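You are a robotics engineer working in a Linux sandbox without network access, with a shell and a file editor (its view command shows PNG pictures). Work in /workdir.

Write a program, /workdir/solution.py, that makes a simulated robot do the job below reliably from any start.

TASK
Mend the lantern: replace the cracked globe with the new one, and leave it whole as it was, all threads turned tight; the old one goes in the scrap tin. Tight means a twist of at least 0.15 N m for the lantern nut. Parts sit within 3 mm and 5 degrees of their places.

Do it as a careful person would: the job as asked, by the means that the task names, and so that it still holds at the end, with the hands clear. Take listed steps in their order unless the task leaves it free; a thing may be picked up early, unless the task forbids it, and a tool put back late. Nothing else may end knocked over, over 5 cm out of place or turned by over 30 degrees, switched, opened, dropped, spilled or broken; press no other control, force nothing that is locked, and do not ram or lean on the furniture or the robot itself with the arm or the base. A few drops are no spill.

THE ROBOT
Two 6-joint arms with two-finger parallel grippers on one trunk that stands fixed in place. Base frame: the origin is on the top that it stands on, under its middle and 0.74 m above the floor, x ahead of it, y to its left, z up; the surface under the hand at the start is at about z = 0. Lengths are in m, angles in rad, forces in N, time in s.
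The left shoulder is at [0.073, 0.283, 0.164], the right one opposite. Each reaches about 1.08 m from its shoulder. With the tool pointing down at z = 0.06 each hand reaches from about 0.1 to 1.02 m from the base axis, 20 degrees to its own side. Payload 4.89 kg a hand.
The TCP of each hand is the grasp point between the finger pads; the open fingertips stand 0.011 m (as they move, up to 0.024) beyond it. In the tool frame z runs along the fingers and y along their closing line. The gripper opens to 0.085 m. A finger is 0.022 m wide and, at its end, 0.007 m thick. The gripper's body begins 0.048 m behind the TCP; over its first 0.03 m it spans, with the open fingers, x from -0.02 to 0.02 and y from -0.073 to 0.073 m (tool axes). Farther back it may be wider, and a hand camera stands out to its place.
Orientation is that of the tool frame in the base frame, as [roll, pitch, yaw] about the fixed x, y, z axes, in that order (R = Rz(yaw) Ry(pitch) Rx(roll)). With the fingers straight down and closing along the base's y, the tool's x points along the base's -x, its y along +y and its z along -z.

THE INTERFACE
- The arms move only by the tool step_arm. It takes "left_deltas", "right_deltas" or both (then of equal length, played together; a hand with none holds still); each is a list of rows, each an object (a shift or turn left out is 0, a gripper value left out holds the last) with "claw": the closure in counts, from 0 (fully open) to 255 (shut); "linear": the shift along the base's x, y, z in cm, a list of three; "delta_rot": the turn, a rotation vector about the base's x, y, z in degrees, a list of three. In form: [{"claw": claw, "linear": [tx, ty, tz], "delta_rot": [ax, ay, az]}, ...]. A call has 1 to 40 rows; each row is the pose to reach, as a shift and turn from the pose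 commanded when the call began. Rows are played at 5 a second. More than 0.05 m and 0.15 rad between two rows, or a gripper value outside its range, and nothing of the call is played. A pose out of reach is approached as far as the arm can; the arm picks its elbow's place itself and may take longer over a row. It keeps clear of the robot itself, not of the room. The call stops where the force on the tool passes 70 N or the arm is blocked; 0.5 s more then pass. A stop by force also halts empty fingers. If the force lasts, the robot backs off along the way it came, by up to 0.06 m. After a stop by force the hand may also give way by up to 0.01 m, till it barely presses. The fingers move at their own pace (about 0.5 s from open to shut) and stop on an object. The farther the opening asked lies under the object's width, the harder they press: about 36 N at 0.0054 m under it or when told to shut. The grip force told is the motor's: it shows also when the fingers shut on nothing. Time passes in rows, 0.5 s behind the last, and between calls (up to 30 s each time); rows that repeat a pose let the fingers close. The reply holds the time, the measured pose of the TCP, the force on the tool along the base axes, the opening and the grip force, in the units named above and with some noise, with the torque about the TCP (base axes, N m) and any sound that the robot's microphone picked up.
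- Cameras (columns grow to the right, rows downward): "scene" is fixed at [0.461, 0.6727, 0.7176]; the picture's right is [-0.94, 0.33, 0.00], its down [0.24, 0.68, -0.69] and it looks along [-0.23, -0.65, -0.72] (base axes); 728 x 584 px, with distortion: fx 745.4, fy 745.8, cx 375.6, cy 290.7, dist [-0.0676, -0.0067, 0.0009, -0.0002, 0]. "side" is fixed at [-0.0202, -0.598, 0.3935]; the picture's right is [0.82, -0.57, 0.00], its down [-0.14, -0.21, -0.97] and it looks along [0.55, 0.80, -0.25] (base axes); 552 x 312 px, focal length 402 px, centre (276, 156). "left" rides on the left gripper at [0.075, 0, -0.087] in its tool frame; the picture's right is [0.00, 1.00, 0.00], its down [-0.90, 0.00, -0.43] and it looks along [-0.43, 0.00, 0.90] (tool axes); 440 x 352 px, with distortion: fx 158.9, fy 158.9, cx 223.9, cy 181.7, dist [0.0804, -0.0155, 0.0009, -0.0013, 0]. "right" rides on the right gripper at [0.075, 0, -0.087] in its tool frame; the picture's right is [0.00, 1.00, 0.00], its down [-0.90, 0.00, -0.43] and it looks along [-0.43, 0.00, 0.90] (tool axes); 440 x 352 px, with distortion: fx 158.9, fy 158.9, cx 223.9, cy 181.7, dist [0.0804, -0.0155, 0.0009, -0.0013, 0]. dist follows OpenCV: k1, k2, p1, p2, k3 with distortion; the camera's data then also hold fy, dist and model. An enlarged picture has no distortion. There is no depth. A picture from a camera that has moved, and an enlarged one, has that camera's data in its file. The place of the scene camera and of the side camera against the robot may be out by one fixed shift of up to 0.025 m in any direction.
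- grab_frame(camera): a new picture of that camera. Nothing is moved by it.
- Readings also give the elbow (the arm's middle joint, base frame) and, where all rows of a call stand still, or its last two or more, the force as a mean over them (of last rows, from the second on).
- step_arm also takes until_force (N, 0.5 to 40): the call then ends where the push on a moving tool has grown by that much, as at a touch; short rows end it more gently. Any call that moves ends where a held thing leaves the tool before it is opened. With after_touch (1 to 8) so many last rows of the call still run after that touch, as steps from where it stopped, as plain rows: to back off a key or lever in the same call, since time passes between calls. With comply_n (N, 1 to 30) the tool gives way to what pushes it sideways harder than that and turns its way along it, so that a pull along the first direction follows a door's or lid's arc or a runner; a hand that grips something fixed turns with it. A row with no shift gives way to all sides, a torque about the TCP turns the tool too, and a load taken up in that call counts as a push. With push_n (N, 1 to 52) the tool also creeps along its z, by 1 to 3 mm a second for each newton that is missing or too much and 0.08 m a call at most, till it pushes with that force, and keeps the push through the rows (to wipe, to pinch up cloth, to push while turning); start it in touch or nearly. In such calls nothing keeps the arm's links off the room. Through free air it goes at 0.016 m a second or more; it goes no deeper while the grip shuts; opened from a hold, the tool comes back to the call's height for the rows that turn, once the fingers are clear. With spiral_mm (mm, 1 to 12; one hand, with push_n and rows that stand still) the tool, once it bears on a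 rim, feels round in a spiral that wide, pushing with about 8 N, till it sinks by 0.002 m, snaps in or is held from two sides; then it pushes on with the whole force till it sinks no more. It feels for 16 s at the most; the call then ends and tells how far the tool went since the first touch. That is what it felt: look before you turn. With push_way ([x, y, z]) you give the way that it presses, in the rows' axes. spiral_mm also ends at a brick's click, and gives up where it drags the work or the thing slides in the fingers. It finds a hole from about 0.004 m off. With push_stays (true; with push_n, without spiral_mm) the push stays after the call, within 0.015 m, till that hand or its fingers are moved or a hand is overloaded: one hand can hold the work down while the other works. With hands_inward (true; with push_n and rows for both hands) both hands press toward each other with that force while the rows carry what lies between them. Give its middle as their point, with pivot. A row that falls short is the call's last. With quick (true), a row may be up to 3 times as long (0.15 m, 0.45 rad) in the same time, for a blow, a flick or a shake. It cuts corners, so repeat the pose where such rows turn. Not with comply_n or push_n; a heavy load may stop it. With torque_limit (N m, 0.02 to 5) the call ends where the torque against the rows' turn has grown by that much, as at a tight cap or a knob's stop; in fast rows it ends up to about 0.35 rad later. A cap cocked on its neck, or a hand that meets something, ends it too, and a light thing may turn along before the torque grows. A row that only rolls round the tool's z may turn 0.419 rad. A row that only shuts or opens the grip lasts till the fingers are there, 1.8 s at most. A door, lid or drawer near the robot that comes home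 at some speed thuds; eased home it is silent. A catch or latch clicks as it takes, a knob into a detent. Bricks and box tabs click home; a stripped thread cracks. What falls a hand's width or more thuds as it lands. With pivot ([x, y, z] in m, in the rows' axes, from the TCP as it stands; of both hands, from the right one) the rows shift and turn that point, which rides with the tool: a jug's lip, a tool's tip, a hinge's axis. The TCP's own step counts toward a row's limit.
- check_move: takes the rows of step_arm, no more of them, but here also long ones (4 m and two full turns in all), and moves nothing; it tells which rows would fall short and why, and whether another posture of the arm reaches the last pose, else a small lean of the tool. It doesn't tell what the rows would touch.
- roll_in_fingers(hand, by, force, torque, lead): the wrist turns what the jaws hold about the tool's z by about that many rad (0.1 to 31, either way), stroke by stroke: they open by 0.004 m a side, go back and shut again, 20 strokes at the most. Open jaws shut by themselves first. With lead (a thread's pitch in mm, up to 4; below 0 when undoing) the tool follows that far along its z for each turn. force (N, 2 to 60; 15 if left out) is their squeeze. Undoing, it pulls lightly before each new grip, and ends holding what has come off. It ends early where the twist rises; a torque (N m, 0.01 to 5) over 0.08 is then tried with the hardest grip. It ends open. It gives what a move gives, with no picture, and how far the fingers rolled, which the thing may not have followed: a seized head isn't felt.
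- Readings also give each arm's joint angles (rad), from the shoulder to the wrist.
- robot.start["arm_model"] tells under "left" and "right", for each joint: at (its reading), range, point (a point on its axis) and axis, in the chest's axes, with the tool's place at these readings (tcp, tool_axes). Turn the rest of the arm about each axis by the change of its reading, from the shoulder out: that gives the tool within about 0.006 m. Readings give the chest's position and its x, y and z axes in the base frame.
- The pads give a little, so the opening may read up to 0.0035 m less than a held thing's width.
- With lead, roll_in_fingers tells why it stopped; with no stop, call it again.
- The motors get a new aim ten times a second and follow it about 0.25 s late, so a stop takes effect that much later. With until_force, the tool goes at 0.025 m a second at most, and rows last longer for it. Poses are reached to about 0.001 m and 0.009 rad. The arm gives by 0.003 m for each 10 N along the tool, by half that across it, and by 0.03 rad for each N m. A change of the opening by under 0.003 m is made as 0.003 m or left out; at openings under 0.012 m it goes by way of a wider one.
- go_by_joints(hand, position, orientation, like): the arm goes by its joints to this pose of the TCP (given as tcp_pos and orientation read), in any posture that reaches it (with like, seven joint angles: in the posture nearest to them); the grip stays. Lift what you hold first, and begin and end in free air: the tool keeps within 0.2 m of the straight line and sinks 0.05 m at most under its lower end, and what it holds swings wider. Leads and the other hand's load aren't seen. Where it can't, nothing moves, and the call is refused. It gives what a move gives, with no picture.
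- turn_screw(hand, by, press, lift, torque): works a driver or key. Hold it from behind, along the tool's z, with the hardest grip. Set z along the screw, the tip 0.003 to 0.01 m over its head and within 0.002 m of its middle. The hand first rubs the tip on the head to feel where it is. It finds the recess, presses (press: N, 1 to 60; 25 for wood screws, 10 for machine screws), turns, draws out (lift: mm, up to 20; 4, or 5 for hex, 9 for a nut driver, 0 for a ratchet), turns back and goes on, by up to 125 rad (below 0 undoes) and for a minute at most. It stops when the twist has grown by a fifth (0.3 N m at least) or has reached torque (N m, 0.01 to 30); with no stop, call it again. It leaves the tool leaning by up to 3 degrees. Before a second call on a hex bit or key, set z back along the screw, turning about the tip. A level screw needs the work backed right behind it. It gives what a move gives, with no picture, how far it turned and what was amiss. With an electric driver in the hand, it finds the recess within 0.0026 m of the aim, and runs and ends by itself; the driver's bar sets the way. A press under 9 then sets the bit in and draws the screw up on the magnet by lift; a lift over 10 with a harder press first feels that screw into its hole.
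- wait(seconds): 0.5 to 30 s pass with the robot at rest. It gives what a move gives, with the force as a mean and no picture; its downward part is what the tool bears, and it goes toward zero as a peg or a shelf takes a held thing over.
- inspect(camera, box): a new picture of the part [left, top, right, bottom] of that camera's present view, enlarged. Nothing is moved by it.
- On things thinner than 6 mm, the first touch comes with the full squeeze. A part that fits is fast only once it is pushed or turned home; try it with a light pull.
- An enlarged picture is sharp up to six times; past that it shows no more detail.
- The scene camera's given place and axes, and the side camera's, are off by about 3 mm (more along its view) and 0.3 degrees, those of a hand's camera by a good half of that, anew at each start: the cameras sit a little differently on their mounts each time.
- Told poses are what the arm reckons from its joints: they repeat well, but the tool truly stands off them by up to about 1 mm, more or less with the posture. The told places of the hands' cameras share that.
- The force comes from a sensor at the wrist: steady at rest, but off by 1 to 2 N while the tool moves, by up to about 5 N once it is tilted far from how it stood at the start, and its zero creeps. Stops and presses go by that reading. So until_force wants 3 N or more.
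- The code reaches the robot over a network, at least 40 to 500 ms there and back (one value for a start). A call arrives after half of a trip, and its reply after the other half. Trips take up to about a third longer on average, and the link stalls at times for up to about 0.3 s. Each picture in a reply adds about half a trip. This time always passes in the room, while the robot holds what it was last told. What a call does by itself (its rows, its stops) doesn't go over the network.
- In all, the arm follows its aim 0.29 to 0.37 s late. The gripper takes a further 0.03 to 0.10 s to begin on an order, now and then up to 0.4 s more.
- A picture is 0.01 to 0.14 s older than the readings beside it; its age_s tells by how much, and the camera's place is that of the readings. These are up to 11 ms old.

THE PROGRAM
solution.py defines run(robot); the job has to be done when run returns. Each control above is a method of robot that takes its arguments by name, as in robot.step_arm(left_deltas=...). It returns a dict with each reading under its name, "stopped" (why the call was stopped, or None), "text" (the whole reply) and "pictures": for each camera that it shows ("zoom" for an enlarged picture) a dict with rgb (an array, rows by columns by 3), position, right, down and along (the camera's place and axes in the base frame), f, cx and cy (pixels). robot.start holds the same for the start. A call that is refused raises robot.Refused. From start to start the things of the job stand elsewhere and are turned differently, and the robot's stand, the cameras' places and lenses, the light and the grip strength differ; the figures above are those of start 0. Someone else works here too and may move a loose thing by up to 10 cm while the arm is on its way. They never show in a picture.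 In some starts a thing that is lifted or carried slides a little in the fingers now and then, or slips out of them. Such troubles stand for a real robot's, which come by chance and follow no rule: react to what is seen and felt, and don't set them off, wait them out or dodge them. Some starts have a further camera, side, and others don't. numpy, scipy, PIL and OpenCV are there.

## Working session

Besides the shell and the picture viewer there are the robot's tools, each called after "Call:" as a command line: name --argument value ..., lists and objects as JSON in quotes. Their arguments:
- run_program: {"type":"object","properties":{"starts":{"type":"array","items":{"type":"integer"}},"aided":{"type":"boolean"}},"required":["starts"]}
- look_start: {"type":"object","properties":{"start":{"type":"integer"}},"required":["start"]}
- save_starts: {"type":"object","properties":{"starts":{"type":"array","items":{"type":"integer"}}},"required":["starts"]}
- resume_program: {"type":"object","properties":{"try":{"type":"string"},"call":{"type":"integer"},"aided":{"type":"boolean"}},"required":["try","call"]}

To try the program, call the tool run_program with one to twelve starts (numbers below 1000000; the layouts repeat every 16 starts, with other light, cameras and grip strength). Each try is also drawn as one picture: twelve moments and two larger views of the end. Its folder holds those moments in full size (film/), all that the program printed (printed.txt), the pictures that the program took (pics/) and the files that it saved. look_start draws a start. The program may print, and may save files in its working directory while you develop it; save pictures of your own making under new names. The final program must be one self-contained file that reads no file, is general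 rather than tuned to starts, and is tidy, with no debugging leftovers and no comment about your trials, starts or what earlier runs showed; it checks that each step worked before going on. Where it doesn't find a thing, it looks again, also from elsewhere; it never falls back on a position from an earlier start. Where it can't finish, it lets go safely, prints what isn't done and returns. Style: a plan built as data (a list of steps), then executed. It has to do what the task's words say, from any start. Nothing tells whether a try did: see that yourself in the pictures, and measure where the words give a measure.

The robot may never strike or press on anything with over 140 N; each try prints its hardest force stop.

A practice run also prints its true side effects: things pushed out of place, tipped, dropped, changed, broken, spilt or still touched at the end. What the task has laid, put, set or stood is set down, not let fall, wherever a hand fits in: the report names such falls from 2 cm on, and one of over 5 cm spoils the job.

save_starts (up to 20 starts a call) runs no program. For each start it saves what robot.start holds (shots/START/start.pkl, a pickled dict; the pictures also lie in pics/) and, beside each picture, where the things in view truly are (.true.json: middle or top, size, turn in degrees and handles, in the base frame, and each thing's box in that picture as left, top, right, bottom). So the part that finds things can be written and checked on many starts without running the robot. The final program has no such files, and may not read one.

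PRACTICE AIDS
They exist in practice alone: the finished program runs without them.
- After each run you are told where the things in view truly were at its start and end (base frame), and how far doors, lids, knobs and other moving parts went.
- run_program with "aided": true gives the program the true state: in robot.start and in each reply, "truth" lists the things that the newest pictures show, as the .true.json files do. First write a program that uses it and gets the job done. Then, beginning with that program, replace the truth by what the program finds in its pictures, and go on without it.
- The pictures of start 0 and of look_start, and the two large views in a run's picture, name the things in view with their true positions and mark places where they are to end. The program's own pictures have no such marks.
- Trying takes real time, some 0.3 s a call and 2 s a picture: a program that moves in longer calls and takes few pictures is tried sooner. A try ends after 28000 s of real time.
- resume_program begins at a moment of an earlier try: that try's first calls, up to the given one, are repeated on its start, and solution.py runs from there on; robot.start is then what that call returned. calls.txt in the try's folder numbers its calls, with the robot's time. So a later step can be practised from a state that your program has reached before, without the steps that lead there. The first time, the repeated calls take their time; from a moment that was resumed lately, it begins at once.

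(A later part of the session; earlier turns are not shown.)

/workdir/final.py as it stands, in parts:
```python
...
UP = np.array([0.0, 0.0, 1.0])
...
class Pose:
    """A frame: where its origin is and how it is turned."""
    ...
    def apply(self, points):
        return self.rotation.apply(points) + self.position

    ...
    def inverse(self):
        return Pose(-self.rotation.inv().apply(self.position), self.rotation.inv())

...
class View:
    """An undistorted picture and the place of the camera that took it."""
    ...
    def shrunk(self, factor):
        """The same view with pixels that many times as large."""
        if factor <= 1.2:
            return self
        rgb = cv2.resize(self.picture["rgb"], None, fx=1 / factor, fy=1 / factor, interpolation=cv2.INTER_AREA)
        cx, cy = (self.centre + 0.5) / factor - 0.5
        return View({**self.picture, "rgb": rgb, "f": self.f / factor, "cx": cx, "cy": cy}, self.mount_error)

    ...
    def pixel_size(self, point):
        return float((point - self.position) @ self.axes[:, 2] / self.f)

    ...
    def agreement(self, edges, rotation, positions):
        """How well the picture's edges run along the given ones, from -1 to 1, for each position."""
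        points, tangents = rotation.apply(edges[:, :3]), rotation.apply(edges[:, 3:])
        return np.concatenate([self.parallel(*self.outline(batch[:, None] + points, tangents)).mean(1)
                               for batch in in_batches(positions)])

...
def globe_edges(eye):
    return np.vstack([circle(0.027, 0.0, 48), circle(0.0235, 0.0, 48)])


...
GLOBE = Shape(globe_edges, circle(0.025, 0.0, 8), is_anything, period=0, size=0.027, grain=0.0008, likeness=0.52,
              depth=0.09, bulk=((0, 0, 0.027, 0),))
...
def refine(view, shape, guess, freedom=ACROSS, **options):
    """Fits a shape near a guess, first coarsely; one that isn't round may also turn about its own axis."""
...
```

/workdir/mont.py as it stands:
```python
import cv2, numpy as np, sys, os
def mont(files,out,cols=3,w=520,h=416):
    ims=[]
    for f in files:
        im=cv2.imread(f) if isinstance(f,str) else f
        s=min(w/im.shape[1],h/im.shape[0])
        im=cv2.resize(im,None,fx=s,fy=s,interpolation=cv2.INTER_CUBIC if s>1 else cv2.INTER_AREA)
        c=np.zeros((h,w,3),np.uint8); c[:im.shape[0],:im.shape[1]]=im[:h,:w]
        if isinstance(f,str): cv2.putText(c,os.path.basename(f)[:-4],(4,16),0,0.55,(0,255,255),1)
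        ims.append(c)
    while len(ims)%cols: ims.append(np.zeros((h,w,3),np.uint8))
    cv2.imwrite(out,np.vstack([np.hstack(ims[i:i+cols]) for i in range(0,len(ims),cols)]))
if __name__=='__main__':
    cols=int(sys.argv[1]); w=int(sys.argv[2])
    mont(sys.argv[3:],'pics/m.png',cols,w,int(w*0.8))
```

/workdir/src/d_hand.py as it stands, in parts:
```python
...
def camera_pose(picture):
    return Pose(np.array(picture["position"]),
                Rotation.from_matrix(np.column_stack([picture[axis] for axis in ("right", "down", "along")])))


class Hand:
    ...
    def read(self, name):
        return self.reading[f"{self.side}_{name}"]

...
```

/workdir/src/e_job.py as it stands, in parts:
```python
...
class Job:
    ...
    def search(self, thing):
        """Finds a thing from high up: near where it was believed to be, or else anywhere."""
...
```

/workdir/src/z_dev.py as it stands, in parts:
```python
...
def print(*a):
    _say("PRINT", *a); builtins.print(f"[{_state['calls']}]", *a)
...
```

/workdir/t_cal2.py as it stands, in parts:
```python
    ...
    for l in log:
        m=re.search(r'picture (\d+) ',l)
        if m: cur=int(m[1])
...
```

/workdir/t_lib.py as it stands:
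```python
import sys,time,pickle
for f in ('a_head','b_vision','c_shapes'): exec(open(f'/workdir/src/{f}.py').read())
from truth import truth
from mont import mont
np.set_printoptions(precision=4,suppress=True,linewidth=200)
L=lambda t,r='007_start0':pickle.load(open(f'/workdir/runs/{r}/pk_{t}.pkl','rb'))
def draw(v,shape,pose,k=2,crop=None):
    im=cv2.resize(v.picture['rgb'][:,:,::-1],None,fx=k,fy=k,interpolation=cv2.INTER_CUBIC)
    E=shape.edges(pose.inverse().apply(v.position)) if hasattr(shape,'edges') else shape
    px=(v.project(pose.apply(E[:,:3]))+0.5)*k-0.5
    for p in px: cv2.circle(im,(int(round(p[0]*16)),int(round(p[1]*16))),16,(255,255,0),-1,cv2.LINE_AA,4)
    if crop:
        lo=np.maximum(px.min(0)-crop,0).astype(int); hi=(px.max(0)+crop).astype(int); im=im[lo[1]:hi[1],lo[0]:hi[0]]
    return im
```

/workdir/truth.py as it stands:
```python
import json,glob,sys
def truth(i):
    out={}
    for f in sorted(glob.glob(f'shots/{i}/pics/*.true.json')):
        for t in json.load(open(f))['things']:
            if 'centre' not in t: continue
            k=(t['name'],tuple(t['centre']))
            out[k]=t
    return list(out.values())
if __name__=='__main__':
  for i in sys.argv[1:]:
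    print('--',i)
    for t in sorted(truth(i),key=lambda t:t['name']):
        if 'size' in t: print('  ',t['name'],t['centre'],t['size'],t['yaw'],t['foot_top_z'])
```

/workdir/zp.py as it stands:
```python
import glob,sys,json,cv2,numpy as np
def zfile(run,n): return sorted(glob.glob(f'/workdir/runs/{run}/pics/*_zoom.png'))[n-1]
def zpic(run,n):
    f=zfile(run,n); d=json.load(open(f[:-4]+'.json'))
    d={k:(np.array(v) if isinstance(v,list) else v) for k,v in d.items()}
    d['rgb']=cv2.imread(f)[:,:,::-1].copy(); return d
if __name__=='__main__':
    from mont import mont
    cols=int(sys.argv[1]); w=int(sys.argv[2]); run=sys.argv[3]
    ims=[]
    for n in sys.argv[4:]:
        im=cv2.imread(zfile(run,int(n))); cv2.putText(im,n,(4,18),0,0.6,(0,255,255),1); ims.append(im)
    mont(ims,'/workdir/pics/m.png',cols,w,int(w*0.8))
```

View /workdir/pics/m.png

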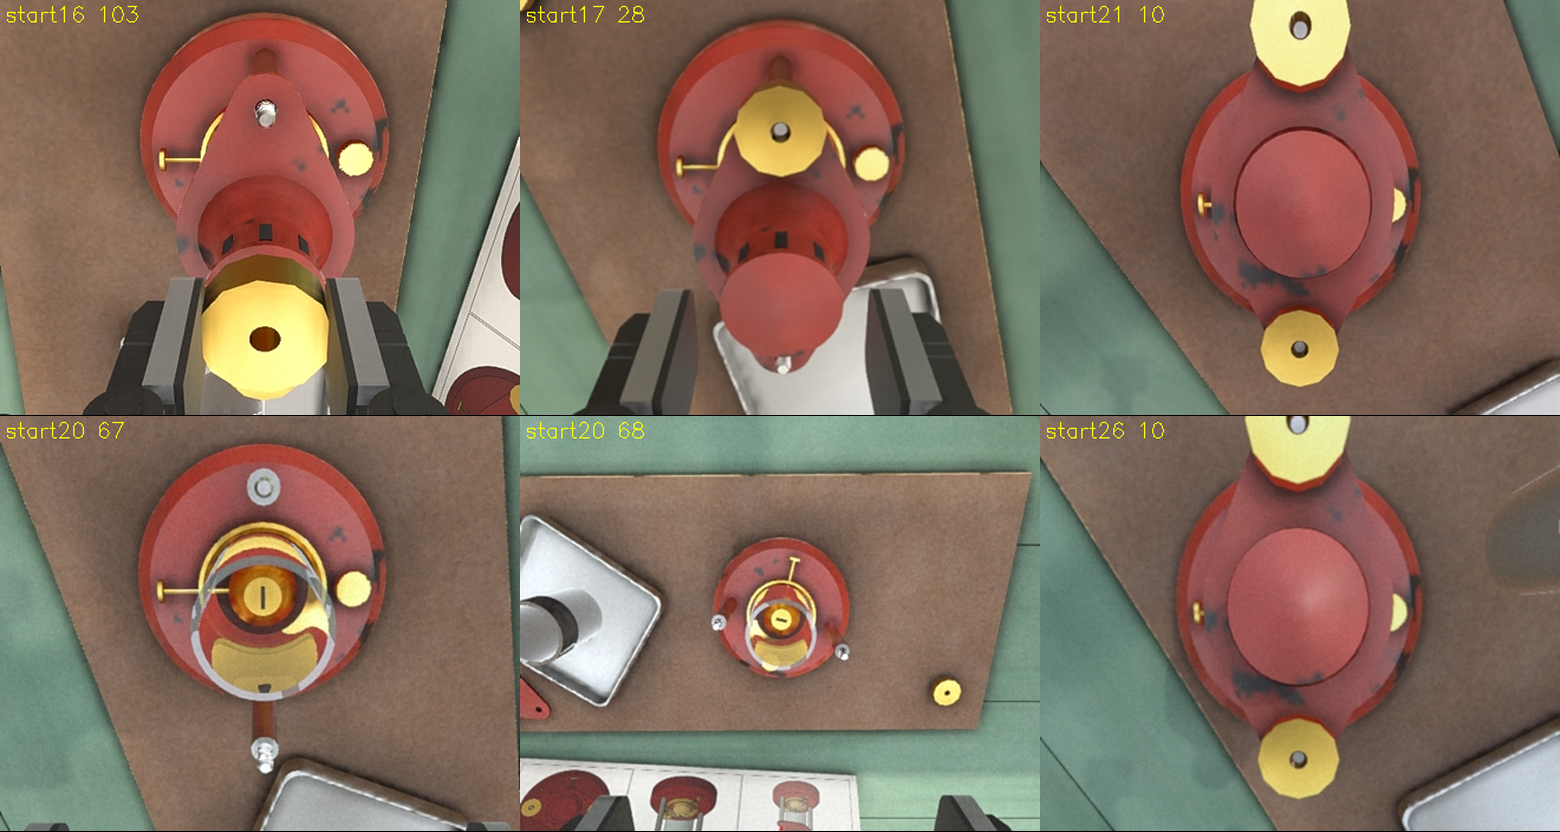

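```bash
cd /workdir && cat > lg.sh <<'E'
#!/bin/sh
# lg.sh RUN FROMCALL TOCALL
awk -v a=$2 -v b=$3 '{c=substr($0,2,4)+0} c>=a && c<=b' /workdir/runs/$1/log.txt | grep -v "check every\|TRUE \(lantern work\)" | sed "s/stopped in row/STOP/; s/(left hand): the force on the tool changed by as much as was asked; the c//; s/{'until_force': 4.0}/uf/; s/  */ /g" | cut -c1-190
E
chmod +x lg.sh; ./lg.sh 013_start22 310 332; echo; ./lg.sh 013_start26 62 93
```

```text
[ 310 700.2] arm 2 [0.2923, 0.2963, 0.0422] yaw -51.0 F [-0.1, 0.3, 0.4] Mz 0.02 w 0.038 g 0.1 
[ 311 701.5] arm 2 [0.2923, 0.2962, 0.0423] yaw -51.0 F [0.0, 0.5, 0.7] Mz 0.02 w 0.0268 g 19.4 
[ 311 701.5] TRUE lantern nut [0.292, 0.296, 0.02] yaw 106.0 tilt 1 [0.012, 0.028]
[ 312 701.5] picture 103 [185, 182, 260, 242]
[ 312 701.5] close_on second nut -> None ([ 0.0002 0.0003 -0.0144] y-37.3 t0.0)
[ 313 704.2] arm 9 uf [0.2918, 0.2961, 0.0567] yaw -51.0 F [-0.2, 0.1, -0.5] Mz 0.0 w 0.0268 g 19.6 
[ 313 704.2] TRUE lantern nut [0.292, 0.296, 0.035] yaw 106.0 tilt 1 [0.026, 0.043]
[ 314 706.1] arm 15 [0.2918, 0.2957, 0.1474] yaw -51.5 F [-0.3, 0.4, 0.0] Mz 0.01 w 0.0216 g 0.2 STOP 7 (left hand): the held thing left the tool; the commanded pose is now the 
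[ 314 706.1] TRUE lantern nut [0.315, 0.264, 0.02] yaw -35.0 tilt 180 [0.012, 0.028]
[ 314 706.1] PRINT Trying to set the second nut on its rod: STOP 7 (left hand): the held thing left the tool.
[ 315 707.0] arm 1 [0.2918, 0.2957, 0.1475] yaw -51.5 F [-0.1, 0.2, 0.0] Mz 0.0 w 0.0216 g 0.0 
[ 316 708.3] arm 2 [0.2918, 0.2957, 0.1474] yaw -51.5 F [-0.1, 0.2, -0.1] Mz 0.01 w 0.0336 g 0.1 
[ 317 710.9] arm 9 [0.2917, 0.2961, 0.2547] yaw -51.5 F [-0.3, 0.2, 0.0] Mz 0.01 w 0.0336 g 0.2 
[ 318 713.4] arm 9 [0.292, 0.2957, 0.3799] yaw 0.1 F [-0.1, -0.1, 0.0] Mz 0.01 w 0.0336 g 0.1 
[ 319 713.4] picture 104 [124, 58, 323, 217]
[ 319 713.4] spot second nut . -> False ([0.2921 0.2947 0.028 ] y-88.8 t0.0) []
[ 319 713.4] spot second nut . 0.1300 180 -> True ([0.3139 0.2624 0.028 ] y-106.9 t0.0) [0.8, 0.79, 0.78]
[ 319 713.4] search second nut -> None 
[ 319 713.4] find_again second nut -> None 
[ 320 713.4] roomy_pose second nut [0.3139 0.2624 0.0425] -> ([0.3139 0.2624 0.0425] y-47.0 t0.0) 
[ 321 716.0] arm 8 [0.3137, 0.2638, 0.2554] yaw -47.2 F [0.2, 0.1, 0.6] Mz 0.02 w 0.0336 g 0.0 
[ 322 718.5] arm 9 [0.3139, 0.2632, 0.0973] yaw -47.1 F [0.1, 0.4, 1.1] Mz 0.01 w 0.0336 g 0.0 
[ 323 720.0] arm 2 [0.3139, 0.2632, 0.0973] yaw -47.1 F [-0.1, 0.5, 1.2] Mz 0.02 w 0.0376 g 0.1 
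[ 324 720.0] picture 105 [184, 150, 263, 213]
[ 324 720.0] spot second nut . -> False ([0.3139 0.2624 0.028 ] y-106.9 t0.0) [0.37, 0.36, 0.36]
[ 325 723.3] arm 12 [0.3136, 0.2636, 0.255] yaw -47.1 F [0.0, 0.5, 0.2] Mz 0.0 w 0.0376 g 0.0 
[ 326 725.6] arm 8 [0.3132, 0.2637, 0.38] yaw -0.1 F [-0.1, 0.3, -0.1] Mz 0.0 w 0.0376 g 0.1 
[ 327 725.6] picture 106 [123, 58, 322, 217]
[ 327 725.6] spot second nut . -> True ([0.3138 0.2619 0.028 ] y-107.7 t0.0) [0.83, 0.81, 0.81]
[ 327 725.6] search second nut -> None 
[ 328 725.6] roomy_pose second nut [0.3138 0.2619 0.0425] -> ([0.3138 0.2619 0.0425] y-48.0 t0.0) 
[ 329 728.2] arm 8 [0.3137, 0.2626, 0.2547] yaw -47.8 F [0.0, 0.2, 0.1] Mz 0.02 w 0.0376 g 0.1 
[ 330 730.7] arm 9 [0.3139, 0.2632, 0.0976] yaw -47.8 F [0.0, 0.3, 0.6] Mz 0.02 w 0.0376 g 0.1 
[ 330 730.7] TRUE candlestick work board [0.337, 0.4, -0.289] yaw -90.0 tilt 0 [-0.304, -0.274]
[ 331 731.9] arm 2 [0.3139, 0.2632, 0.0977] yaw -47.8 F [0.0, 0.1, 0.4] Mz 0.02 w 0.0376 g 0.0 
[ 332 731.9] picture 107 [183, 150, 262, 213]
[ 332 731.9] spot second nut . -> False ([0.3138 0.2619 0.028 ] y-107.7 t0.0) [0.44, 0.42, 0.36]

[ 62 202.5] arm 9 [0.285, 0.0492, 0.1818] yaw -116.0 F [0.2, 0.3, 0.3] Mz 0.0 w 0.0381 g 0.0 
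[ 63 202.5] picture 23 [186, 183, 261, 243]
[ 63 202.5] spot first nut . 0.0060 -> True ([0.2857 0.0498 0.1691] y-175.9 t0.0) [0.99, 0.98, 0.98]
[ 63 202.5] measure first nut -> None ([0.2858 0.0499 0.1692] y-175.9 t0.0)
[ 64 204.1] arm 2 [0.285, 0.0493, 0.1836] yaw -116.0 F [0.4, -0.1, -0.1] Mz 0.01 w 0.0381 g 0.0 
[ 65 205.6] arm 2 [0.285, 0.0493, 0.1836] yaw -116.0 F [0.3, 0.1, 0.1] Mz -0.01 w 0.0269 g 19.5 
[ 65 205.6] TRUE lantern nut [0.285, 0.049, 0.161] yaw -50.0 tilt 0 [0.153, 0.17]
[ 66 205.6] picture 24 [186, 182, 261, 242]
[ 66 205.6] close_on first nut -> None ([-0.0007 0.0001 -0.0146] y-68.2 t0.2)
[ 67 208.5] arm 9 uf [0.2853, 0.0499, 0.1984] yaw -116.0 F [0.8, 0.6, -0.5] Mz -0.01 w 0.0269 g 19.4 
[ 67 208.5] TRUE lantern nut [0.285, 0.05, 0.176] yaw -50.0 tilt 0 [0.168, 0.184]
[ 68 209.9] arm 5 [0.2852, 0.0496, 0.2437] yaw -116.0 F [0.0, 0.4, -0.3] Mz 0.0 w 0.0217 g 0.1 STOP 4 (left hand): the held thing left the tool; the commanded pose is now the 
[ 68 209.9] TRUE lantern nut [0.285, 0.049, 0.162] yaw -49.0 tilt 0 [0.154, 0.17]
[ 68 209.9] PRINT Trying to unscrew the first nut: STOP 4 (left hand): the held thing left the tool.
[ 69 210.9] arm 1 [0.2853, 0.0496, 0.2437] yaw -116.0 F [0.0, 0.6, -0.7] Mz 0.0 w 0.0217 g 0.0 
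[ 70 212.4] arm 2 [0.2852, 0.0496, 0.2437] yaw -116.0 F [-0.2, 0.4, -0.6] Mz 0.01 w 0.0336 g 0.0 
[ 71 213.7] arm 2 [0.2851, 0.0497, 0.2551] yaw -116.0 F [0.5, -0.1, -0.2] Mz -0.01 w 0.0336 g 0.1 
[ 72 214.9] arm 2 [0.2846, 0.0492, 0.2385] yaw -119.6 F [0.6, -0.4, 0.7] Mz 0.01 w 0.0336 g 0.0 
[ 73 214.9] picture 25 [184, 150, 262, 213]
[ 73 214.9] spot first nut . -> True ([0.2857 0.0492 0.1692] y-123.7 t0.0) [0.98, 0.97, 0.97]
[ 73 214.9] stands_at first nut [0.2851 0.0494 0.1692] 0.0080 -> True 
[ 73 214.9] find_again first nut -> None 
[ 74 216.7] arm 3 [0.2719, 0.0275, 0.2546] yaw -119.6 F [0.6, -0.1, 0.1] Mz -0.01 w 0.0336 g 0.1 
[ 75 216.7] picture 26 [139, 38, 308, 174]
[ 75 216.7] spot lantern . -> True ([ 0.3089 0.0908 -0. ] y-119.6 t0.0) [0.42, 0.24, 0.24]
[ 76 218.6] arm 3 [0.2845, 0.0487, 0.2391] yaw -119.6 F [0.4, -0.5, 0.3] Mz 0.01 w 0.0336 g 0.1 
[ 77 220.0] arm 2 [0.2844, 0.0486, 0.239] yaw -119.6 F [0.3, -0.6, 0.4] Mz 0.0 w 0.0385 g 0.0 
[ 78 220.0] picture 27 [184, 150, 263, 213]
[ 78 220.0] spot first nut . -> True ([0.2856 0.0495 0.1692] y-123.8 t0.0) [0.98, 0.98, 0.98]
[ 79 221.6] arm 2 [0.2851, 0.0488, 0.2288] yaw -123.7 F [-0.5, -0.3, 0.6] Mz 0.01 w 0.0385 g 0.0 
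[ 80 224.7] arm 11 uf [0.2847, 0.0489, 0.1834] yaw -123.7 F [-0.3, 0.5, 0.7] Mz -0.02 w 0.0385 g 0.1 
[ 81 224.7] picture 28 [186, 182, 261, 242]
[ 81 224.7] spot first nut . 0.0060 -> True ([0.2859 0.0496 0.1692] y-123.8 t0.0) [0.99, 0.99, 0.98]
[ 81 224.7] measure first nut -> None ([0.2858 0.0496 0.1691] y-123.8 t0.0)
[ 82 226.2] arm 2 [0.2847, 0.0489, 0.1835] yaw -123.7 F [0.0, 0.4, 0.8] Mz -0.01 w 0.0385 g 0.1 
[ 83 228.5] arm 7 [0.2847, 0.049, 0.1835] yaw -165.8 F [0.4, 1.1, 0.9] Mz -0.01 w 0.0385 g 0.0 
[ 84 228.5] picture 29 [186, 182, 261, 242]
[ 84 228.5] spot first nut . 0.0060 -> True ([0.2859 0.0492 0.1691] y-123.9 t0.0) [0.98, 0.98, 0.98]
[ 84 228.5] measure first nut -> None ([0.2856 0.0491 0.1688] y-123.8 t0.0)
[ 85 230.1] arm 2 [0.2847, 0.049, 0.1835] yaw -165.8 F [0.3, 1.0, 1.2] Mz -0.01 w 0.0385 g 0.1 
[ 86 241.4] arm 40 [0.2846, 0.0488, 0.1831] yaw -165.8 F [0.4, 0.0, 0.3] Mz -0.01 w 0.0385 g 0.1 
[ 86 241.4] TRUE lantern nut [0.332, 0.132, 0.155] yaw -120.0 tilt 0 [0.147, 0.163]
[ 86 241.4] TRUE lantern nut [0.285, 0.049, 0.162] yaw -48.0 tilt 0 [0.154, 0.17]
[ 87 241.4] picture 30 [186, 182, 261, 242]
[ 87 241.4] spot first nut . 0.0060 -> True ([0.2855 0.0495 0.1688] y-122.4 t0.0) [0.98, 0.98, 0.98]
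[ 87 241.4] measure first nut -> None ([0.2857 0.0495 0.169 ] y-122.4 t0.0)
[ 88 244.1] arm 8 [0.2847, 0.0489, 0.1838] yaw -122.4 F [0.9, -0.4, 0.3] Mz 0.01 w 0.0385 g 0.1 
[ 89 244.1] picture 31 [186, 181, 261, 241]
[ 89 244.1] spot first nut . 0.0060 -> True ([0.2855 0.0495 0.169 ] y-122.3 t0.0) [0.99, 0.99, 0.99]
[ 89 244.1] measure first nut -> None ([0.2855 0.0496 0.1691] y-122.4 t0.0)
[ 90 245.8] arm 2 [0.2847, 0.0489, 0.1835] yaw -122.4 F [0.9, -0.1, 0.2] Mz 0.02 w 0.0385 g 0.1 
[ 91 247.2] arm 2 [0.2847, 0.0489, 0.1836] yaw -122.4 F [0.8, -0.2, 0.7] Mz 0.02 w 0.028 g 19.4 
[ 92 247.2] picture 32 [186, 182, 261, 242]
[ 92 247.2] close_on first nut -> None ([-0.0002 0.0001 -0.0148] y-0.6 t0.1)
[ 93 248.7] arm 9 uf [0.2846, 0.0489, 0.1842] yaw -122.4 F [-0.3, -0.2, 0.2] Mz 0.0 w 0.0269 g 19.4 STOP 3 
[ 93 248.7] TRUE lantern nut [0.285, 0.049, 0.161] yaw -56.0 tilt 0 [0.153, 0.169]
[ 93 248.7] PRINT Trying to unscrew the first nut: the first nut is stuck.
```

```bash
cd /workdir && ./lg.sh 013_start27 193 222; echo; ./lg.sh 013_start31 200 224
```

```text
[ 193 460.8] picture 65 [157, 179, 289, 285]
[ 193 460.8] close_on new globe -> None ([ 0.0002 -0. 0.0071] y44.9 t0.1)
[ 194 463.9] arm 11 uf [0.308, 0.2011, 0.1131] yaw -44.9 F [0.3, -0.6, -1.5] Mz 0.01 w 0.0537 g 19.1 
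[ 194 463.9] TRUE globe [0.309, 0.2, 0.075] yaw -20.0 tilt 0 [0.03, 0.12]
[ 195 466.8] arm 11 [0.308, 0.2008, 0.2553] yaw -44.9 F [-0.1, -0.5, -1.7] Mz 0.01 w 0.0537 g 19.4 
[ 195 466.8] TRUE globe [0.309, 0.2, 0.217] yaw -20.0 tilt 0 [0.172, 0.262]
[ 196 469.6] arm 10 [0.2866, -0.0472, 0.2543] yaw -59.6 F [0.3, -0.1, -1.0] Mz 0.01 w 0.0537 g 19.2 
[ 196 469.6] TRUE globe [0.287, -0.048, 0.216] yaw -34.0 tilt 1 [0.171, 0.262]
[ 197 469.6] picture 66 [146, 83, 300, 207]
[ 197 469.6] spot lantern . -> True ([ 0.2732 -0.0241 -0. ] y-60.3 t0.0) [0.92, 0.53, 0.39]
[ 198 469.6] picture 67 [150, 173, 297, 291]
[ 198 469.6] check_grip -> True ([0.0013 0.0001 0.006 ] y45.0 t1.8)
[ 199 471.4] arm 3 [0.2728, -0.0233, 0.2551] yaw -60.4 F [0.4, -0.7, -1.5] Mz 0.02 w 0.0537 g 18.6 
[ 199 471.4] TRUE globe [0.273, -0.023, 0.217] yaw -35.0 tilt 2 [0.171, 0.263]
[ 200 476.5] arm 22 uf [0.2731, -0.0234, 0.1512] yaw -60.3 F [-0.1, -0.4, -1.1] Mz 0.02 w 0.0537 g 18.7 
[ 200 476.5] TRUE globe [0.273, -0.023, 0.113] yaw -35.0 tilt 2 [0.067, 0.159]
[ 201 476.5] picture 68 [151, 174, 296, 290]
[ 201 476.5] check_grip -> False ([0.0011 0.0001 0.006 ] y45.0 t1.8)
[ 202 478.1] arm 2 [0.2731, -0.0234, 0.1513] yaw -60.3 F [0.1, -0.7, -1.0] Mz 0.02 w 0.0537 g 19.2 
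[ 203 480.2] arm 17 uf [0.2731, -0.024, 0.1438] yaw -60.3 F [0.6, -1.5, -0.3] Mz 0.01 w 0.0537 g 18.5 STOP 8 
[ 203 480.2] TRUE globe [0.273, -0.023, 0.106] yaw -35.0 tilt 2 [0.059, 0.152]
[ 204 483.4] arm 12 {'push_n': 6.0} [0.2734, -0.0243, 0.1435] yaw -60.4 F [0.1, -2.9, 4.4] Mz 0.01 w 0.0537 g 18.7 
[ 204 483.4] TRUE globe [0.274, -0.024, 0.106] yaw -35.0 tilt 3 [0.059, 0.152]
[ 205 486.5] arm 12 {'push_n': 6.0} [0.2734, -0.0245, 0.1433] yaw -60.4 F [0.5, -3.6, 4.4] Mz 0.02 w 0.0537 g 19.1 
[ 205 486.5] TRUE globe [0.274, -0.024, 0.105] yaw -35.0 tilt 3 [0.058, 0.152]
[ 205 486.5] TRUE cracked globe [0.329, -0.241, 0.061] yaw -46.0 tilt 0 [0.016, 0.106]
[ 206 489.6] arm 12 {'push_n': 6.0} [0.2739, -0.0246, 0.1433] yaw -60.3 F [0.4, -4.2, 4.9] Mz 0.01 w 0.0537 g 18.7 
[ 206 489.6] TRUE globe [0.274, -0.024, 0.105] yaw -35.0 tilt 4 [0.058, 0.152]
[ 206 489.6] PRINT Trying to seat the new globe: the new globe didn't come to rest at the right height.
[ 207 490.6] arm 1 [0.2738, -0.0246, 0.1433] yaw -60.4 F [0.3, -4.1, 4.8] Mz 0.01 w 0.0537 g 18.7 
[ 208 493.1] arm 9 [0.2732, -0.023, 0.2517] yaw -60.3 F [0.1, -0.4, -1.3] Mz 0.02 w 0.0537 g 19.0 
[ 208 493.1] TRUE globe [0.273, -0.022, 0.214] yaw -35.0 tilt 3 [0.167, 0.261]
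[ 209 494.4] arm 3 [0.2862, -0.0468, 0.2552] yaw -60.4 F [0.0, -0.2, -1.3] Mz 0.01 w 0.0537 g 18.8 
[ 209 494.4] TRUE globe [0.287, -0.047, 0.217] yaw -35.0 tilt 1 [0.171, 0.263]
[ 210 494.4] picture 69 [147, 83, 301, 206]
[ 210 494.4] spot lantern . -> True ([ 0.2731 -0.0241 -0. ] y-60.4 t0.0) [0.92, 0.43, 0.4]
[ 211 494.4] picture 70 [151, 174, 296, 290]
[ 211 494.4] check_grip -> True ([0.0015 0.0002 0.0065] y44.9 t0.9)
[ 212 496.3] arm 3 [0.2734, -0.0227, 0.2553] yaw -60.3 F [0.2, -0.8, -1.2] Mz 0.02 w 0.0537 g 19.0 
[ 212 496.3] TRUE globe [0.274, -0.024, 0.218] yaw -35.0 tilt 1 [0.172, 0.263]
[ 213 501.5] arm 22 uf [0.2733, -0.0238, 0.15] yaw -60.3 F [-0.1, -0.5, -1.1] Mz 0.03 w 0.0537 g 18.4 
[ 213 501.5] TRUE globe [0.274, -0.024, 0.112] yaw -35.0 tilt 1 [0.067, 0.158]
[ 214 501.5] picture 71 [151, 175, 297, 291]
[ 214 501.5] check_grip -> False ([ 0.0018 -0. 0.0065] y44.9 t0.9)
[ 215 502.9] arm 2 [0.2731, -0.0227, 0.151] yaw -60.3 F [0.4, -0.3, -1.1] Mz 0.03 w 0.0537 g 18.7 
[ 215 502.9] TRUE globe [0.274, -0.023, 0.113] yaw -35.0 tilt 1 [0.067, 0.158]
[ 216 506.2] arm 17 uf [0.2735, -0.0233, 0.1353] yaw -60.3 F [0.3, -0.4, 0.9] Mz 0.03 w 0.0537 g 18.6 STOP 14 (left hand): the force on the tool changed by as much as was asked; the 
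[ 216 506.2] TRUE globe [0.274, -0.024, 0.097] yaw -35.0 tilt 1 [0.052, 0.143]
[ 217 507.6] arm 2 [0.2735, -0.0233, 0.1352] yaw -60.3 F [0.3, -0.2, 0.1] Mz 0.04 w 0.0853 g 0.0 
[ 217 507.6] TRUE globe [0.274, -0.024, 0.097] yaw -36.0 tilt 0 [0.052, 0.142]
[ 218 510.7] arm 12 uf [0.2727, -0.0228, 0.1904] yaw -60.3 F [0.3, -0.3, -0.2] Mz 0.01 w 0.0853 g 0.0 
[ 218 510.7] set_down ([ 0.2731 -0.0241 0.142 ] y-60.4 t0.0) -60.3543 0.0100 -> None 
[ 219 512.4] arm 5 [0.2862, -0.0458, 0.255] yaw -60.4 F [0.3, -0.1, -0.4] Mz 0.03 w 0.0853 g 0.0 
[ 220 512.4] picture 72 [147, 84, 300, 207]
[ 220 512.4] spot lantern . -> True ([ 0.2735 -0.024 -0. ] y-60.2 t0.0) [0.74, 0.35, 0.3]
[ 221 512.4] picture 73 [178, 113, 270, 186]
[ 221 512.4] spot new globe . -> True ([ 0.2737 -0.0239 0.142 ] y-60.2 t0.0) [0.68, 0.68, 0.3]
[ 221 512.4] stands_at new globe [ 0.2735 -0.024 0.142 ] 0.0030 -> True 
[ 221 512.4] STEP put the hood back cpu 22
[ 222 512.4] roomy_pose hood [0.3274 0.1115 0.0635] -> ([0.3274 0.1115 0.0635] y-30.0 t0.0) 

[ 200 454.2] arm 2 [0.2338, 0.1981, 0.1806] yaw -85.8 F [0.2, -0.1, 0.6] Mz 0.02 w 0.0851 g 0.1 ['head pan, tilt: [0.412, 1.082]']
[ 201 457.3] arm 11 uf [0.2342, 0.1982, 0.1353] yaw -85.8 F [0.5, -0.1, -0.3] Mz 0.03 w 0.0851 g 0.0 ['head pan, tilt: [0.412, 1.082]']
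[ 202 457.3] picture 55 [156, 179, 288, 285]
[ 202 457.3] spot cracked globe . 0.0060 -> True ([0.2329 0.199 0.142 ] y-86.0 t0.0) [0.69, 0.3, 0.3]
[ 202 457.3] measure cracked globe -> None ([0.2329 0.199 0.142 ] y-86.0 t0.0)
[ 203 459.1] arm 2 [0.2338, 0.1989, 0.1353] yaw -85.8 F [0.3, -0.2, -0.3] Mz 0.02 w 0.0851 g 0.1 ['head pan, tilt: [0.412, 1.082]']
[ 204 461.3] arm 2 [0.2338, 0.1988, 0.1356] yaw -85.8 F [-0.5, 0.2, 2.8] Mz 0.01 w 0.0541 g 18.2 ['head pan, tilt: [0.412, 1.082]']
[ 205 461.3] picture 56 [157, 179, 288, 284]
[ 205 461.3] close_on cracked globe -> None ([0.0004 0.0002 0.0063] y-0.2 t0.4)
[ 206 464.7] arm 10 uf [0.2334, 0.199, 0.1528] yaw -85.8 F [0.1, -0.1, -1.2] Mz 0.0 w 0.0541 g 18.1 ['head pan, tilt: [0.412, 1.082]']
[ 206 464.7] TRUE cracked globe [0.234, 0.197, 0.114] yaw -86.0 tilt 0 [0.069, 0.159]
[ 207 467.2] arm 8 [0.233, 0.199, 0.2549] yaw -85.8 F [-0.1, 0.2, -1.4] Mz -0.02 w 0.0541 g 17.4 ['head pan, tilt: [0.412, 1.082]']
[ 207 467.2] TRUE cracked globe [0.233, 0.197, 0.216] yaw -86.0 tilt 0 [0.171, 0.261]
[ 208 470.9] arm 14 [0.2736, -0.0359, 0.3796] yaw -0.1 F [-0.1, 0.7, -1.0] Mz 0.0 w 0.0541 g 17.7 ['head pan, tilt: [0.412, 1.082]']
[ 208 470.9] TRUE cracked globe [0.275, -0.037, 0.341] yaw 0.0 tilt 1 [0.296, 0.386]
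[ 209 470.9] picture 57 [125, 58, 324, 217]
[ 209 470.9] spot scrap tin . -> True ([ 0.2744 -0.0358 0.037 ] y-1.6 t0.0) [0.64, 0.64, 0.52]
[ 209 470.9] search scrap tin -> None 
[ 210 470.9] roomy_pose cracked globe [ 0.2744 -0.0358 0.099 ] -> ([ 0.2744 -0.0358 0.099 ] y-45.0 t0.0) 
[ 211 470.9] picture 58 [150, 173, 297, 290]
[ 211 470.9] check_grip -> False ([0.0004 0.0004 0.0063] y-0.2 t0.4)
[ 212 474.9] arm 8 [0.275, -0.0359, 0.3797] yaw -45.1 F [0.2, 0.0, -1.5] Mz 0.01 w 0.0541 g 17.5 ['head pan, tilt: [0.412, 1.082]']
[ 212 474.9] TRUE cracked globe [0.276, -0.037, 0.341] yaw -45.0 tilt 0 [0.296, 0.386]
[ 213 487.0] arm 40 uf [0.2746, -0.0361, 0.1058] yaw -45.0 F [0.5, -0.2, 0.9] Mz 0.03 w 0.0538 g 17.6 ['head pan, tilt: [0.412, 1.082]']
[ 213 487.0] TRUE cracked globe [0.276, -0.038, 0.061] yaw -50.0 tilt 0 [0.016, 0.106]
[ 214 487.0] picture 59 [151, 173, 297, 290]
[ 214 487.0] check_grip -> True ([-0.0043 -0.0018 0.0056] y-0.1 t2.8)
[ 215 489.0] arm 2 [0.2798, -0.038, 0.106] yaw -44.9 F [-0.3, 0.1, 0.8] Mz 0.01 w 0.0538 g 17.4 ['head pan, tilt: [0.412, 1.082]']
[ 215 489.0] TRUE cracked globe [0.28, -0.04, 0.061] yaw -50.0 tilt 1 [0.016, 0.107]
[ 216 490.3] arm 10 uf [0.2796, -0.0381, 0.1059] yaw -45.0 F [0.1, -0.2, 0.2] Mz 0.0 w 0.0538 g 16.9 STOP 3 ['head pan, tilt: [0.412, 1.082]']
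[ 216 490.3] TRUE cracked globe [0.28, -0.041, 0.061] yaw -50.0 tilt 1 [0.016, 0.107]
[ 216 490.3] PRINT Trying to put the cracked globe in the tin: the cracked globe didn't come to rest at the right height.
[ 217 491.4] arm 1 [0.2796, -0.0381, 0.1059] yaw -45.0 F [0.0, 0.2, -0.2] Mz 0.0 w 0.0538 g 17.1 ['head pan, tilt: [0.412, 1.082]']
[ 218 494.6] arm 11 [0.2792, -0.0382, 0.2549] yaw -45.0 F [0.3, 0.2, -1.3] Mz -0.02 w 0.0538 g 17.3 ['head pan, tilt: [0.412, 1.082]']
[ 218 494.6] TRUE cracked globe [0.28, -0.04, 0.211] yaw -50.0 tilt 1 [0.165, 0.256]
[ 219 497.8] arm 8 [0.2743, -0.0359, 0.38] yaw -0.0 F [0.2, 0.2, -1.9] Mz -0.01 w 0.0531 g 18.3 ['head pan, tilt: [0.412, 1.082]']
[ 219 497.8] TRUE cracked globe [0.274, -0.036, 0.335] yaw -9.0 tilt 3 [0.289, 0.381]
[ 220 497.8] picture 60 [124, 59, 323, 218]
[ 220 497.8] spot scrap tin . -> True ([ 0.2742 -0.0357 0.037 ] y-1.6 t0.0) [0.63, 0.62, 0.52]
[ 220 497.8] search scrap tin -> None 
[ 221 497.8] roomy_pose cracked globe [ 0.2742 -0.0357 0.099 ] -> ([ 0.2742 -0.0357 0.099 ] y-45.0 t0.0) 
[ 222 497.8] picture 61 [146, 166, 295, 284]
[ 222 497.8] check_grip -> True ([-0.0084 0.0001 0.0091] y-0.1 t5.1)
[ 223 501.8] arm 8 [0.2811, -0.0426, 0.3798] yaw -44.8 F [0.1, 0.3, -0.9] Mz 0.01 w 0.0531 g 17.2 ['head pan, tilt: [0.412, 1.082]']
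[ 223 501.8] TRUE cracked globe [0.283, -0.046, 0.335] yaw -54.0 tilt 3 [0.289, 0.381]
[ 224 513.8] arm 40 uf [0.2816, -0.0432, 0.1063] yaw -44.8 F [0.3, -0.1, 0.1] Mz 0.01 w 0.0531 g 17.7 STOP 40 (left hand): the force on the tool changed by as much as was asked; the ['head p
[ 224 513.8] TRUE cracked globe [0.283, -0.046, 0.061] yaw -55.0 tilt 1 [0.016, 0.107]
[ 224 513.8] PRINT Trying to put the cracked globe in the tin: the cracked globe met something on its way down.
```

```bash
cd /workdir && python3 - <<'E'
from zp import *
from mont import mont
ims=[]
for r,n in (('013_start27',67),('013_start27',68),('013_start22',105),('013_start31',58),('013_start31',59),('013_start31',61)):
    im=cv2.imread(zfile(r,n)); cv2.putText(im,f'{r[4:]} {n}',(4,18),0,0.6,(0,255,255),1); ims.append(im)
mont(ims,'pics/m.png',3,600,480)
E
```

```text
(no output)
```

View /workdir/pics/m.png

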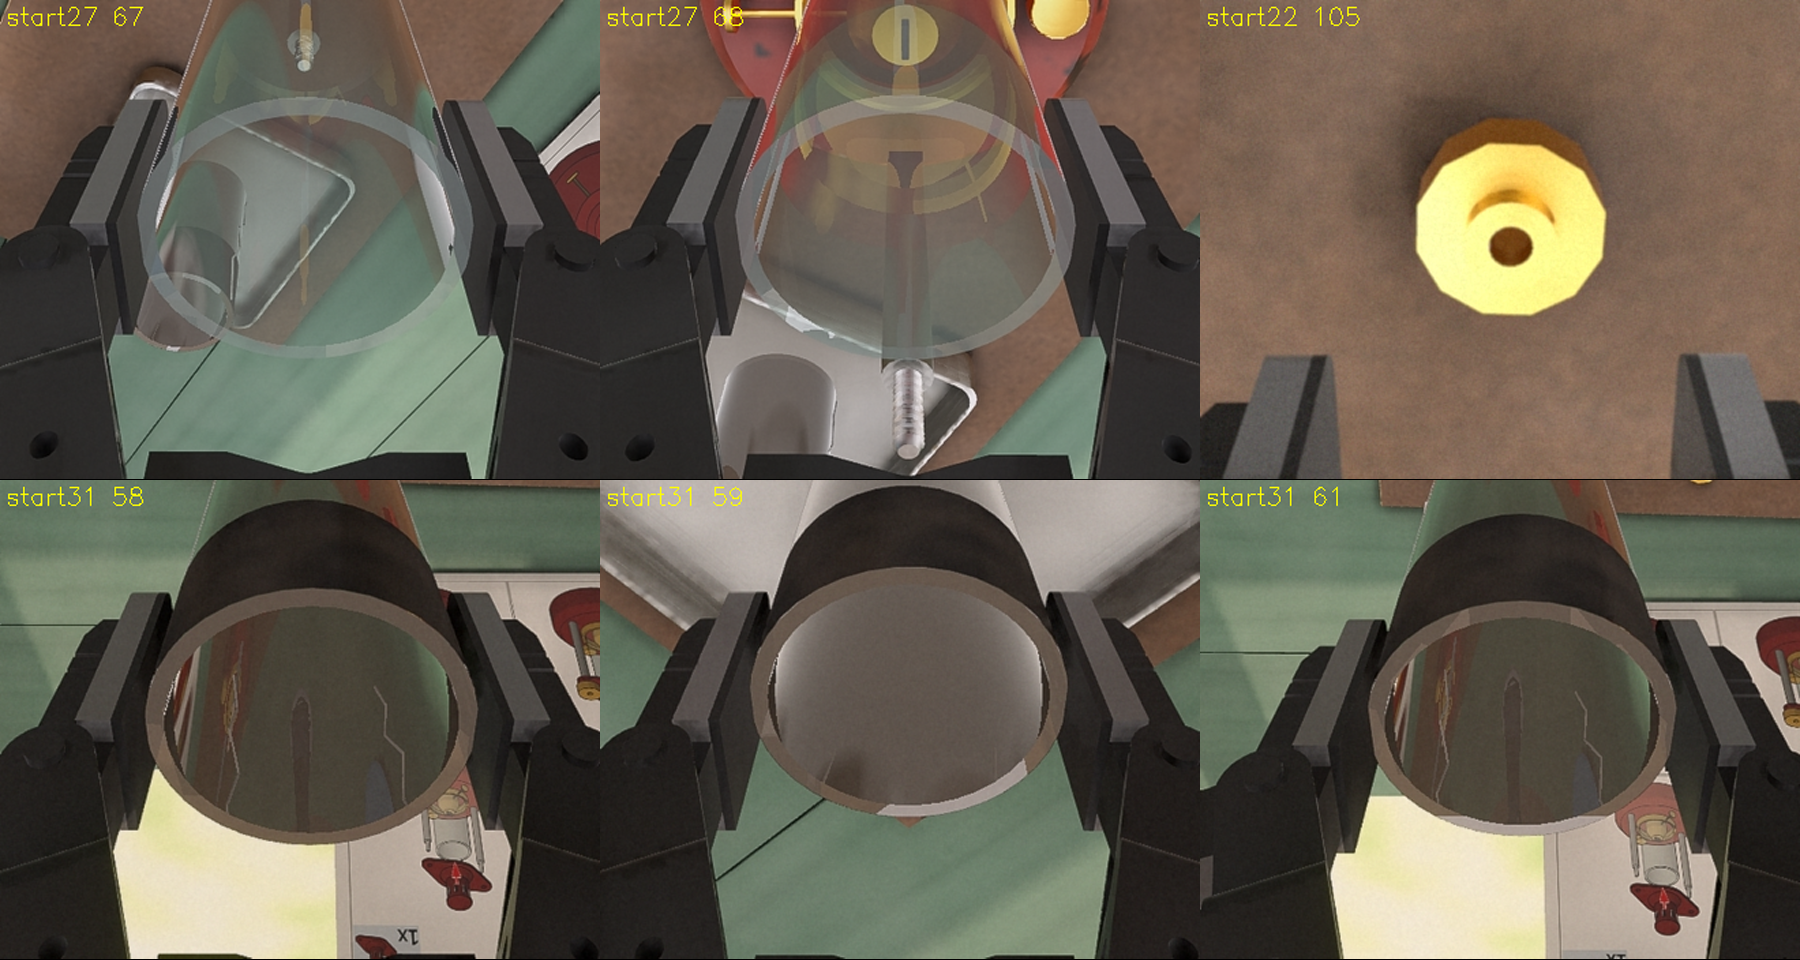

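```bash
cd /workdir && cat > t_log.py <<'E'
from t_lib import *
exec(open('/workdir/src/d_hand.py').read())
from zp import zpic
import re,glob
def nums(s): return np.array([float(x) for x in s.replace(',',' ').split()])
def state(run):
    f=sorted(glob.glob(f'/workdir/runs/{run}/state_0[2-9].pkl'))[0]; return pickle.load(open(f,'rb'))
def events(run):
    """yields (line, picture number, latest truths by name)"""
    cur=0; T={}
    for l in open(f'/workdir/runs/{run}/log.txt'):
        m=re.search(r'picture (\d+) ',l)
        if m: cur=int(m[1])
        m=re.search(r'TRUE (.*?) \[(.*?)\] yaw (\S+) tilt (\S+) \[(.*?)\]',l)
        if m: T[m[1]]=(nums(m[2]),float(m[3]),float(m[4]),nums(m[5]))
        yield l,cur,T
def view_of(run,n,S):
    p=zpic(run,n); return View(p,S['mount']), camera_pose(p)*Pose(*S['camera']).inverse()
E
cat > t_x.py <<'E'
from t_log import *
ims=[]
for run,n in (('013_start27',65),('013_start27',67),('013_start31',58),('013_start31',59),('013_start31',61)):
    S=state(run); v,h=view_of(run,n,S)
    X,Z=np.meshgrid(np.arange(-0.015,0.0151,0.001),np.arange(-0.01,0.0161,0.001))
    P=h.apply(np.column_stack([X.ravel(),0*X.ravel(),Z.ravel()]))
    c=v.shrunk(0.0008/v.pixel_size(h.position)); E=globe_edges(UP); best=[]
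    t=time.time()
    for pitch in range(-21,22,3):
        R=h.rotation*Rotation.from_euler('y',pitch,degrees=True); sc=c.agreement(E[::2],R,P); best.append((sc.max(),pitch,Pose(P[sc.argmax()],R)))
    best.sort(key=lambda b:-b[0]); print(run,n,time.time()-t)
    for b in best[:3]:
        p,q=refine(v,GLOBE,b[2],(0.004,0.002,0.004,1,5),axes=h.rotation); i=h.inverse()*p
        print('  ',round(b[0],2),b[1],(h.inverse()*b[2]).position,'->',i.position,i.rotation.as_rotvec(degrees=True),round(q,2))
    p,q=refine(v,GLOBE,best[0][2],(0.004,0.002,0.004,1,5),axes=h.rotation); ims.append(draw(v,GLOBE,p,2))
v,h=view_of('013_start27',66,state('013_start27')); ims.append(v.picture['rgb'][:,:,::-1])
mont(ims,'pics/m.png',3,640,512)
E
python3 t_x.py
```

```text
013_start27 65 0.05727791786193848
   0.92 0 [0.    0.    0.007] -> [-0.0002 -0.0001  0.0076] [ 0.0114  0.1172 -0.    ] 0.69
   0.91 -3 [0.002 0.    0.005] -> [-0.0001 -0.0001  0.0075] [-0.0571  0.0089  0.0015] 0.7
   0.91 3 [-0.001  0.     0.009] -> [-0.0002 -0.0001  0.0076] [0.0051 0.1186 0.0001] 0.69
013_start27 67 0.0568695068359375
   0.73 3 [-0.002  0.     0.01 ] -> [0.0011 0.0002 0.0062] [-0.5599 -1.4701 -0.0147] 0.61
   0.73 0 [-0.001  0.     0.008] -> [0.0011 0.0001 0.0062] [-0.1422 -1.5693  0.    ] 0.62
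   0.7 -3 [0.001 0.    0.006] -> [0.0012 0.0002 0.006 ] [-0.3959 -1.6658  0.0104] 0.62
013_start31 58 0.05761003494262695
   0.84 0 [-0.001  0.     0.008] -> [0.0005 0.0004 0.0063] [ 0.0807 -0.0684 -0.    ] 0.75
   0.84 3 [-0.002  0.     0.009] -> [0.0004 0.0004 0.0063] [ 0.0762 -0.0666  0.002 ] 0.75
   0.83 -3 [ 0.002 -0.     0.005] -> [0.0005 0.0004 0.0063] [ 0.0808 -0.1069 -0.0021] 0.75
013_start31 59 0.055716753005981445
   0.79 -3 [ 0.001  0.    -0.001] -> [ 0.0008  0.0002 -0.0001] [ 0.046  -0.3829 -0.0012] 0.69
   0.79 -6 [ 0.002 -0.    -0.003] -> [ 0.0009  0.0002 -0.0002] [ 0.0024 -0.5465 -0.0001] 0.69
   0.77 0 [ 0.  0. -0.] -> [ 0.0007  0.0002 -0.    ] [ 0.0603 -0.331  -0.    ] 0.69
013_start31 61 0.05753350257873535
   0.86 3 [0. 0. 0.] -> [ 0.0009  0.0002 -0.0001] [0.2448 2.4976 0.0064] 0.73
   0.85 6 [-0.001  0.     0.001] -> [ 0.0009  0.0002 -0.0001] [0.2364 2.5109 0.0124] 0.72
   0.82 0 [ 0.002  0.    -0.002] -> [ 0.001   0.0002 -0.0001] [ 0.253  2.449 -0.   ] 0.73
```

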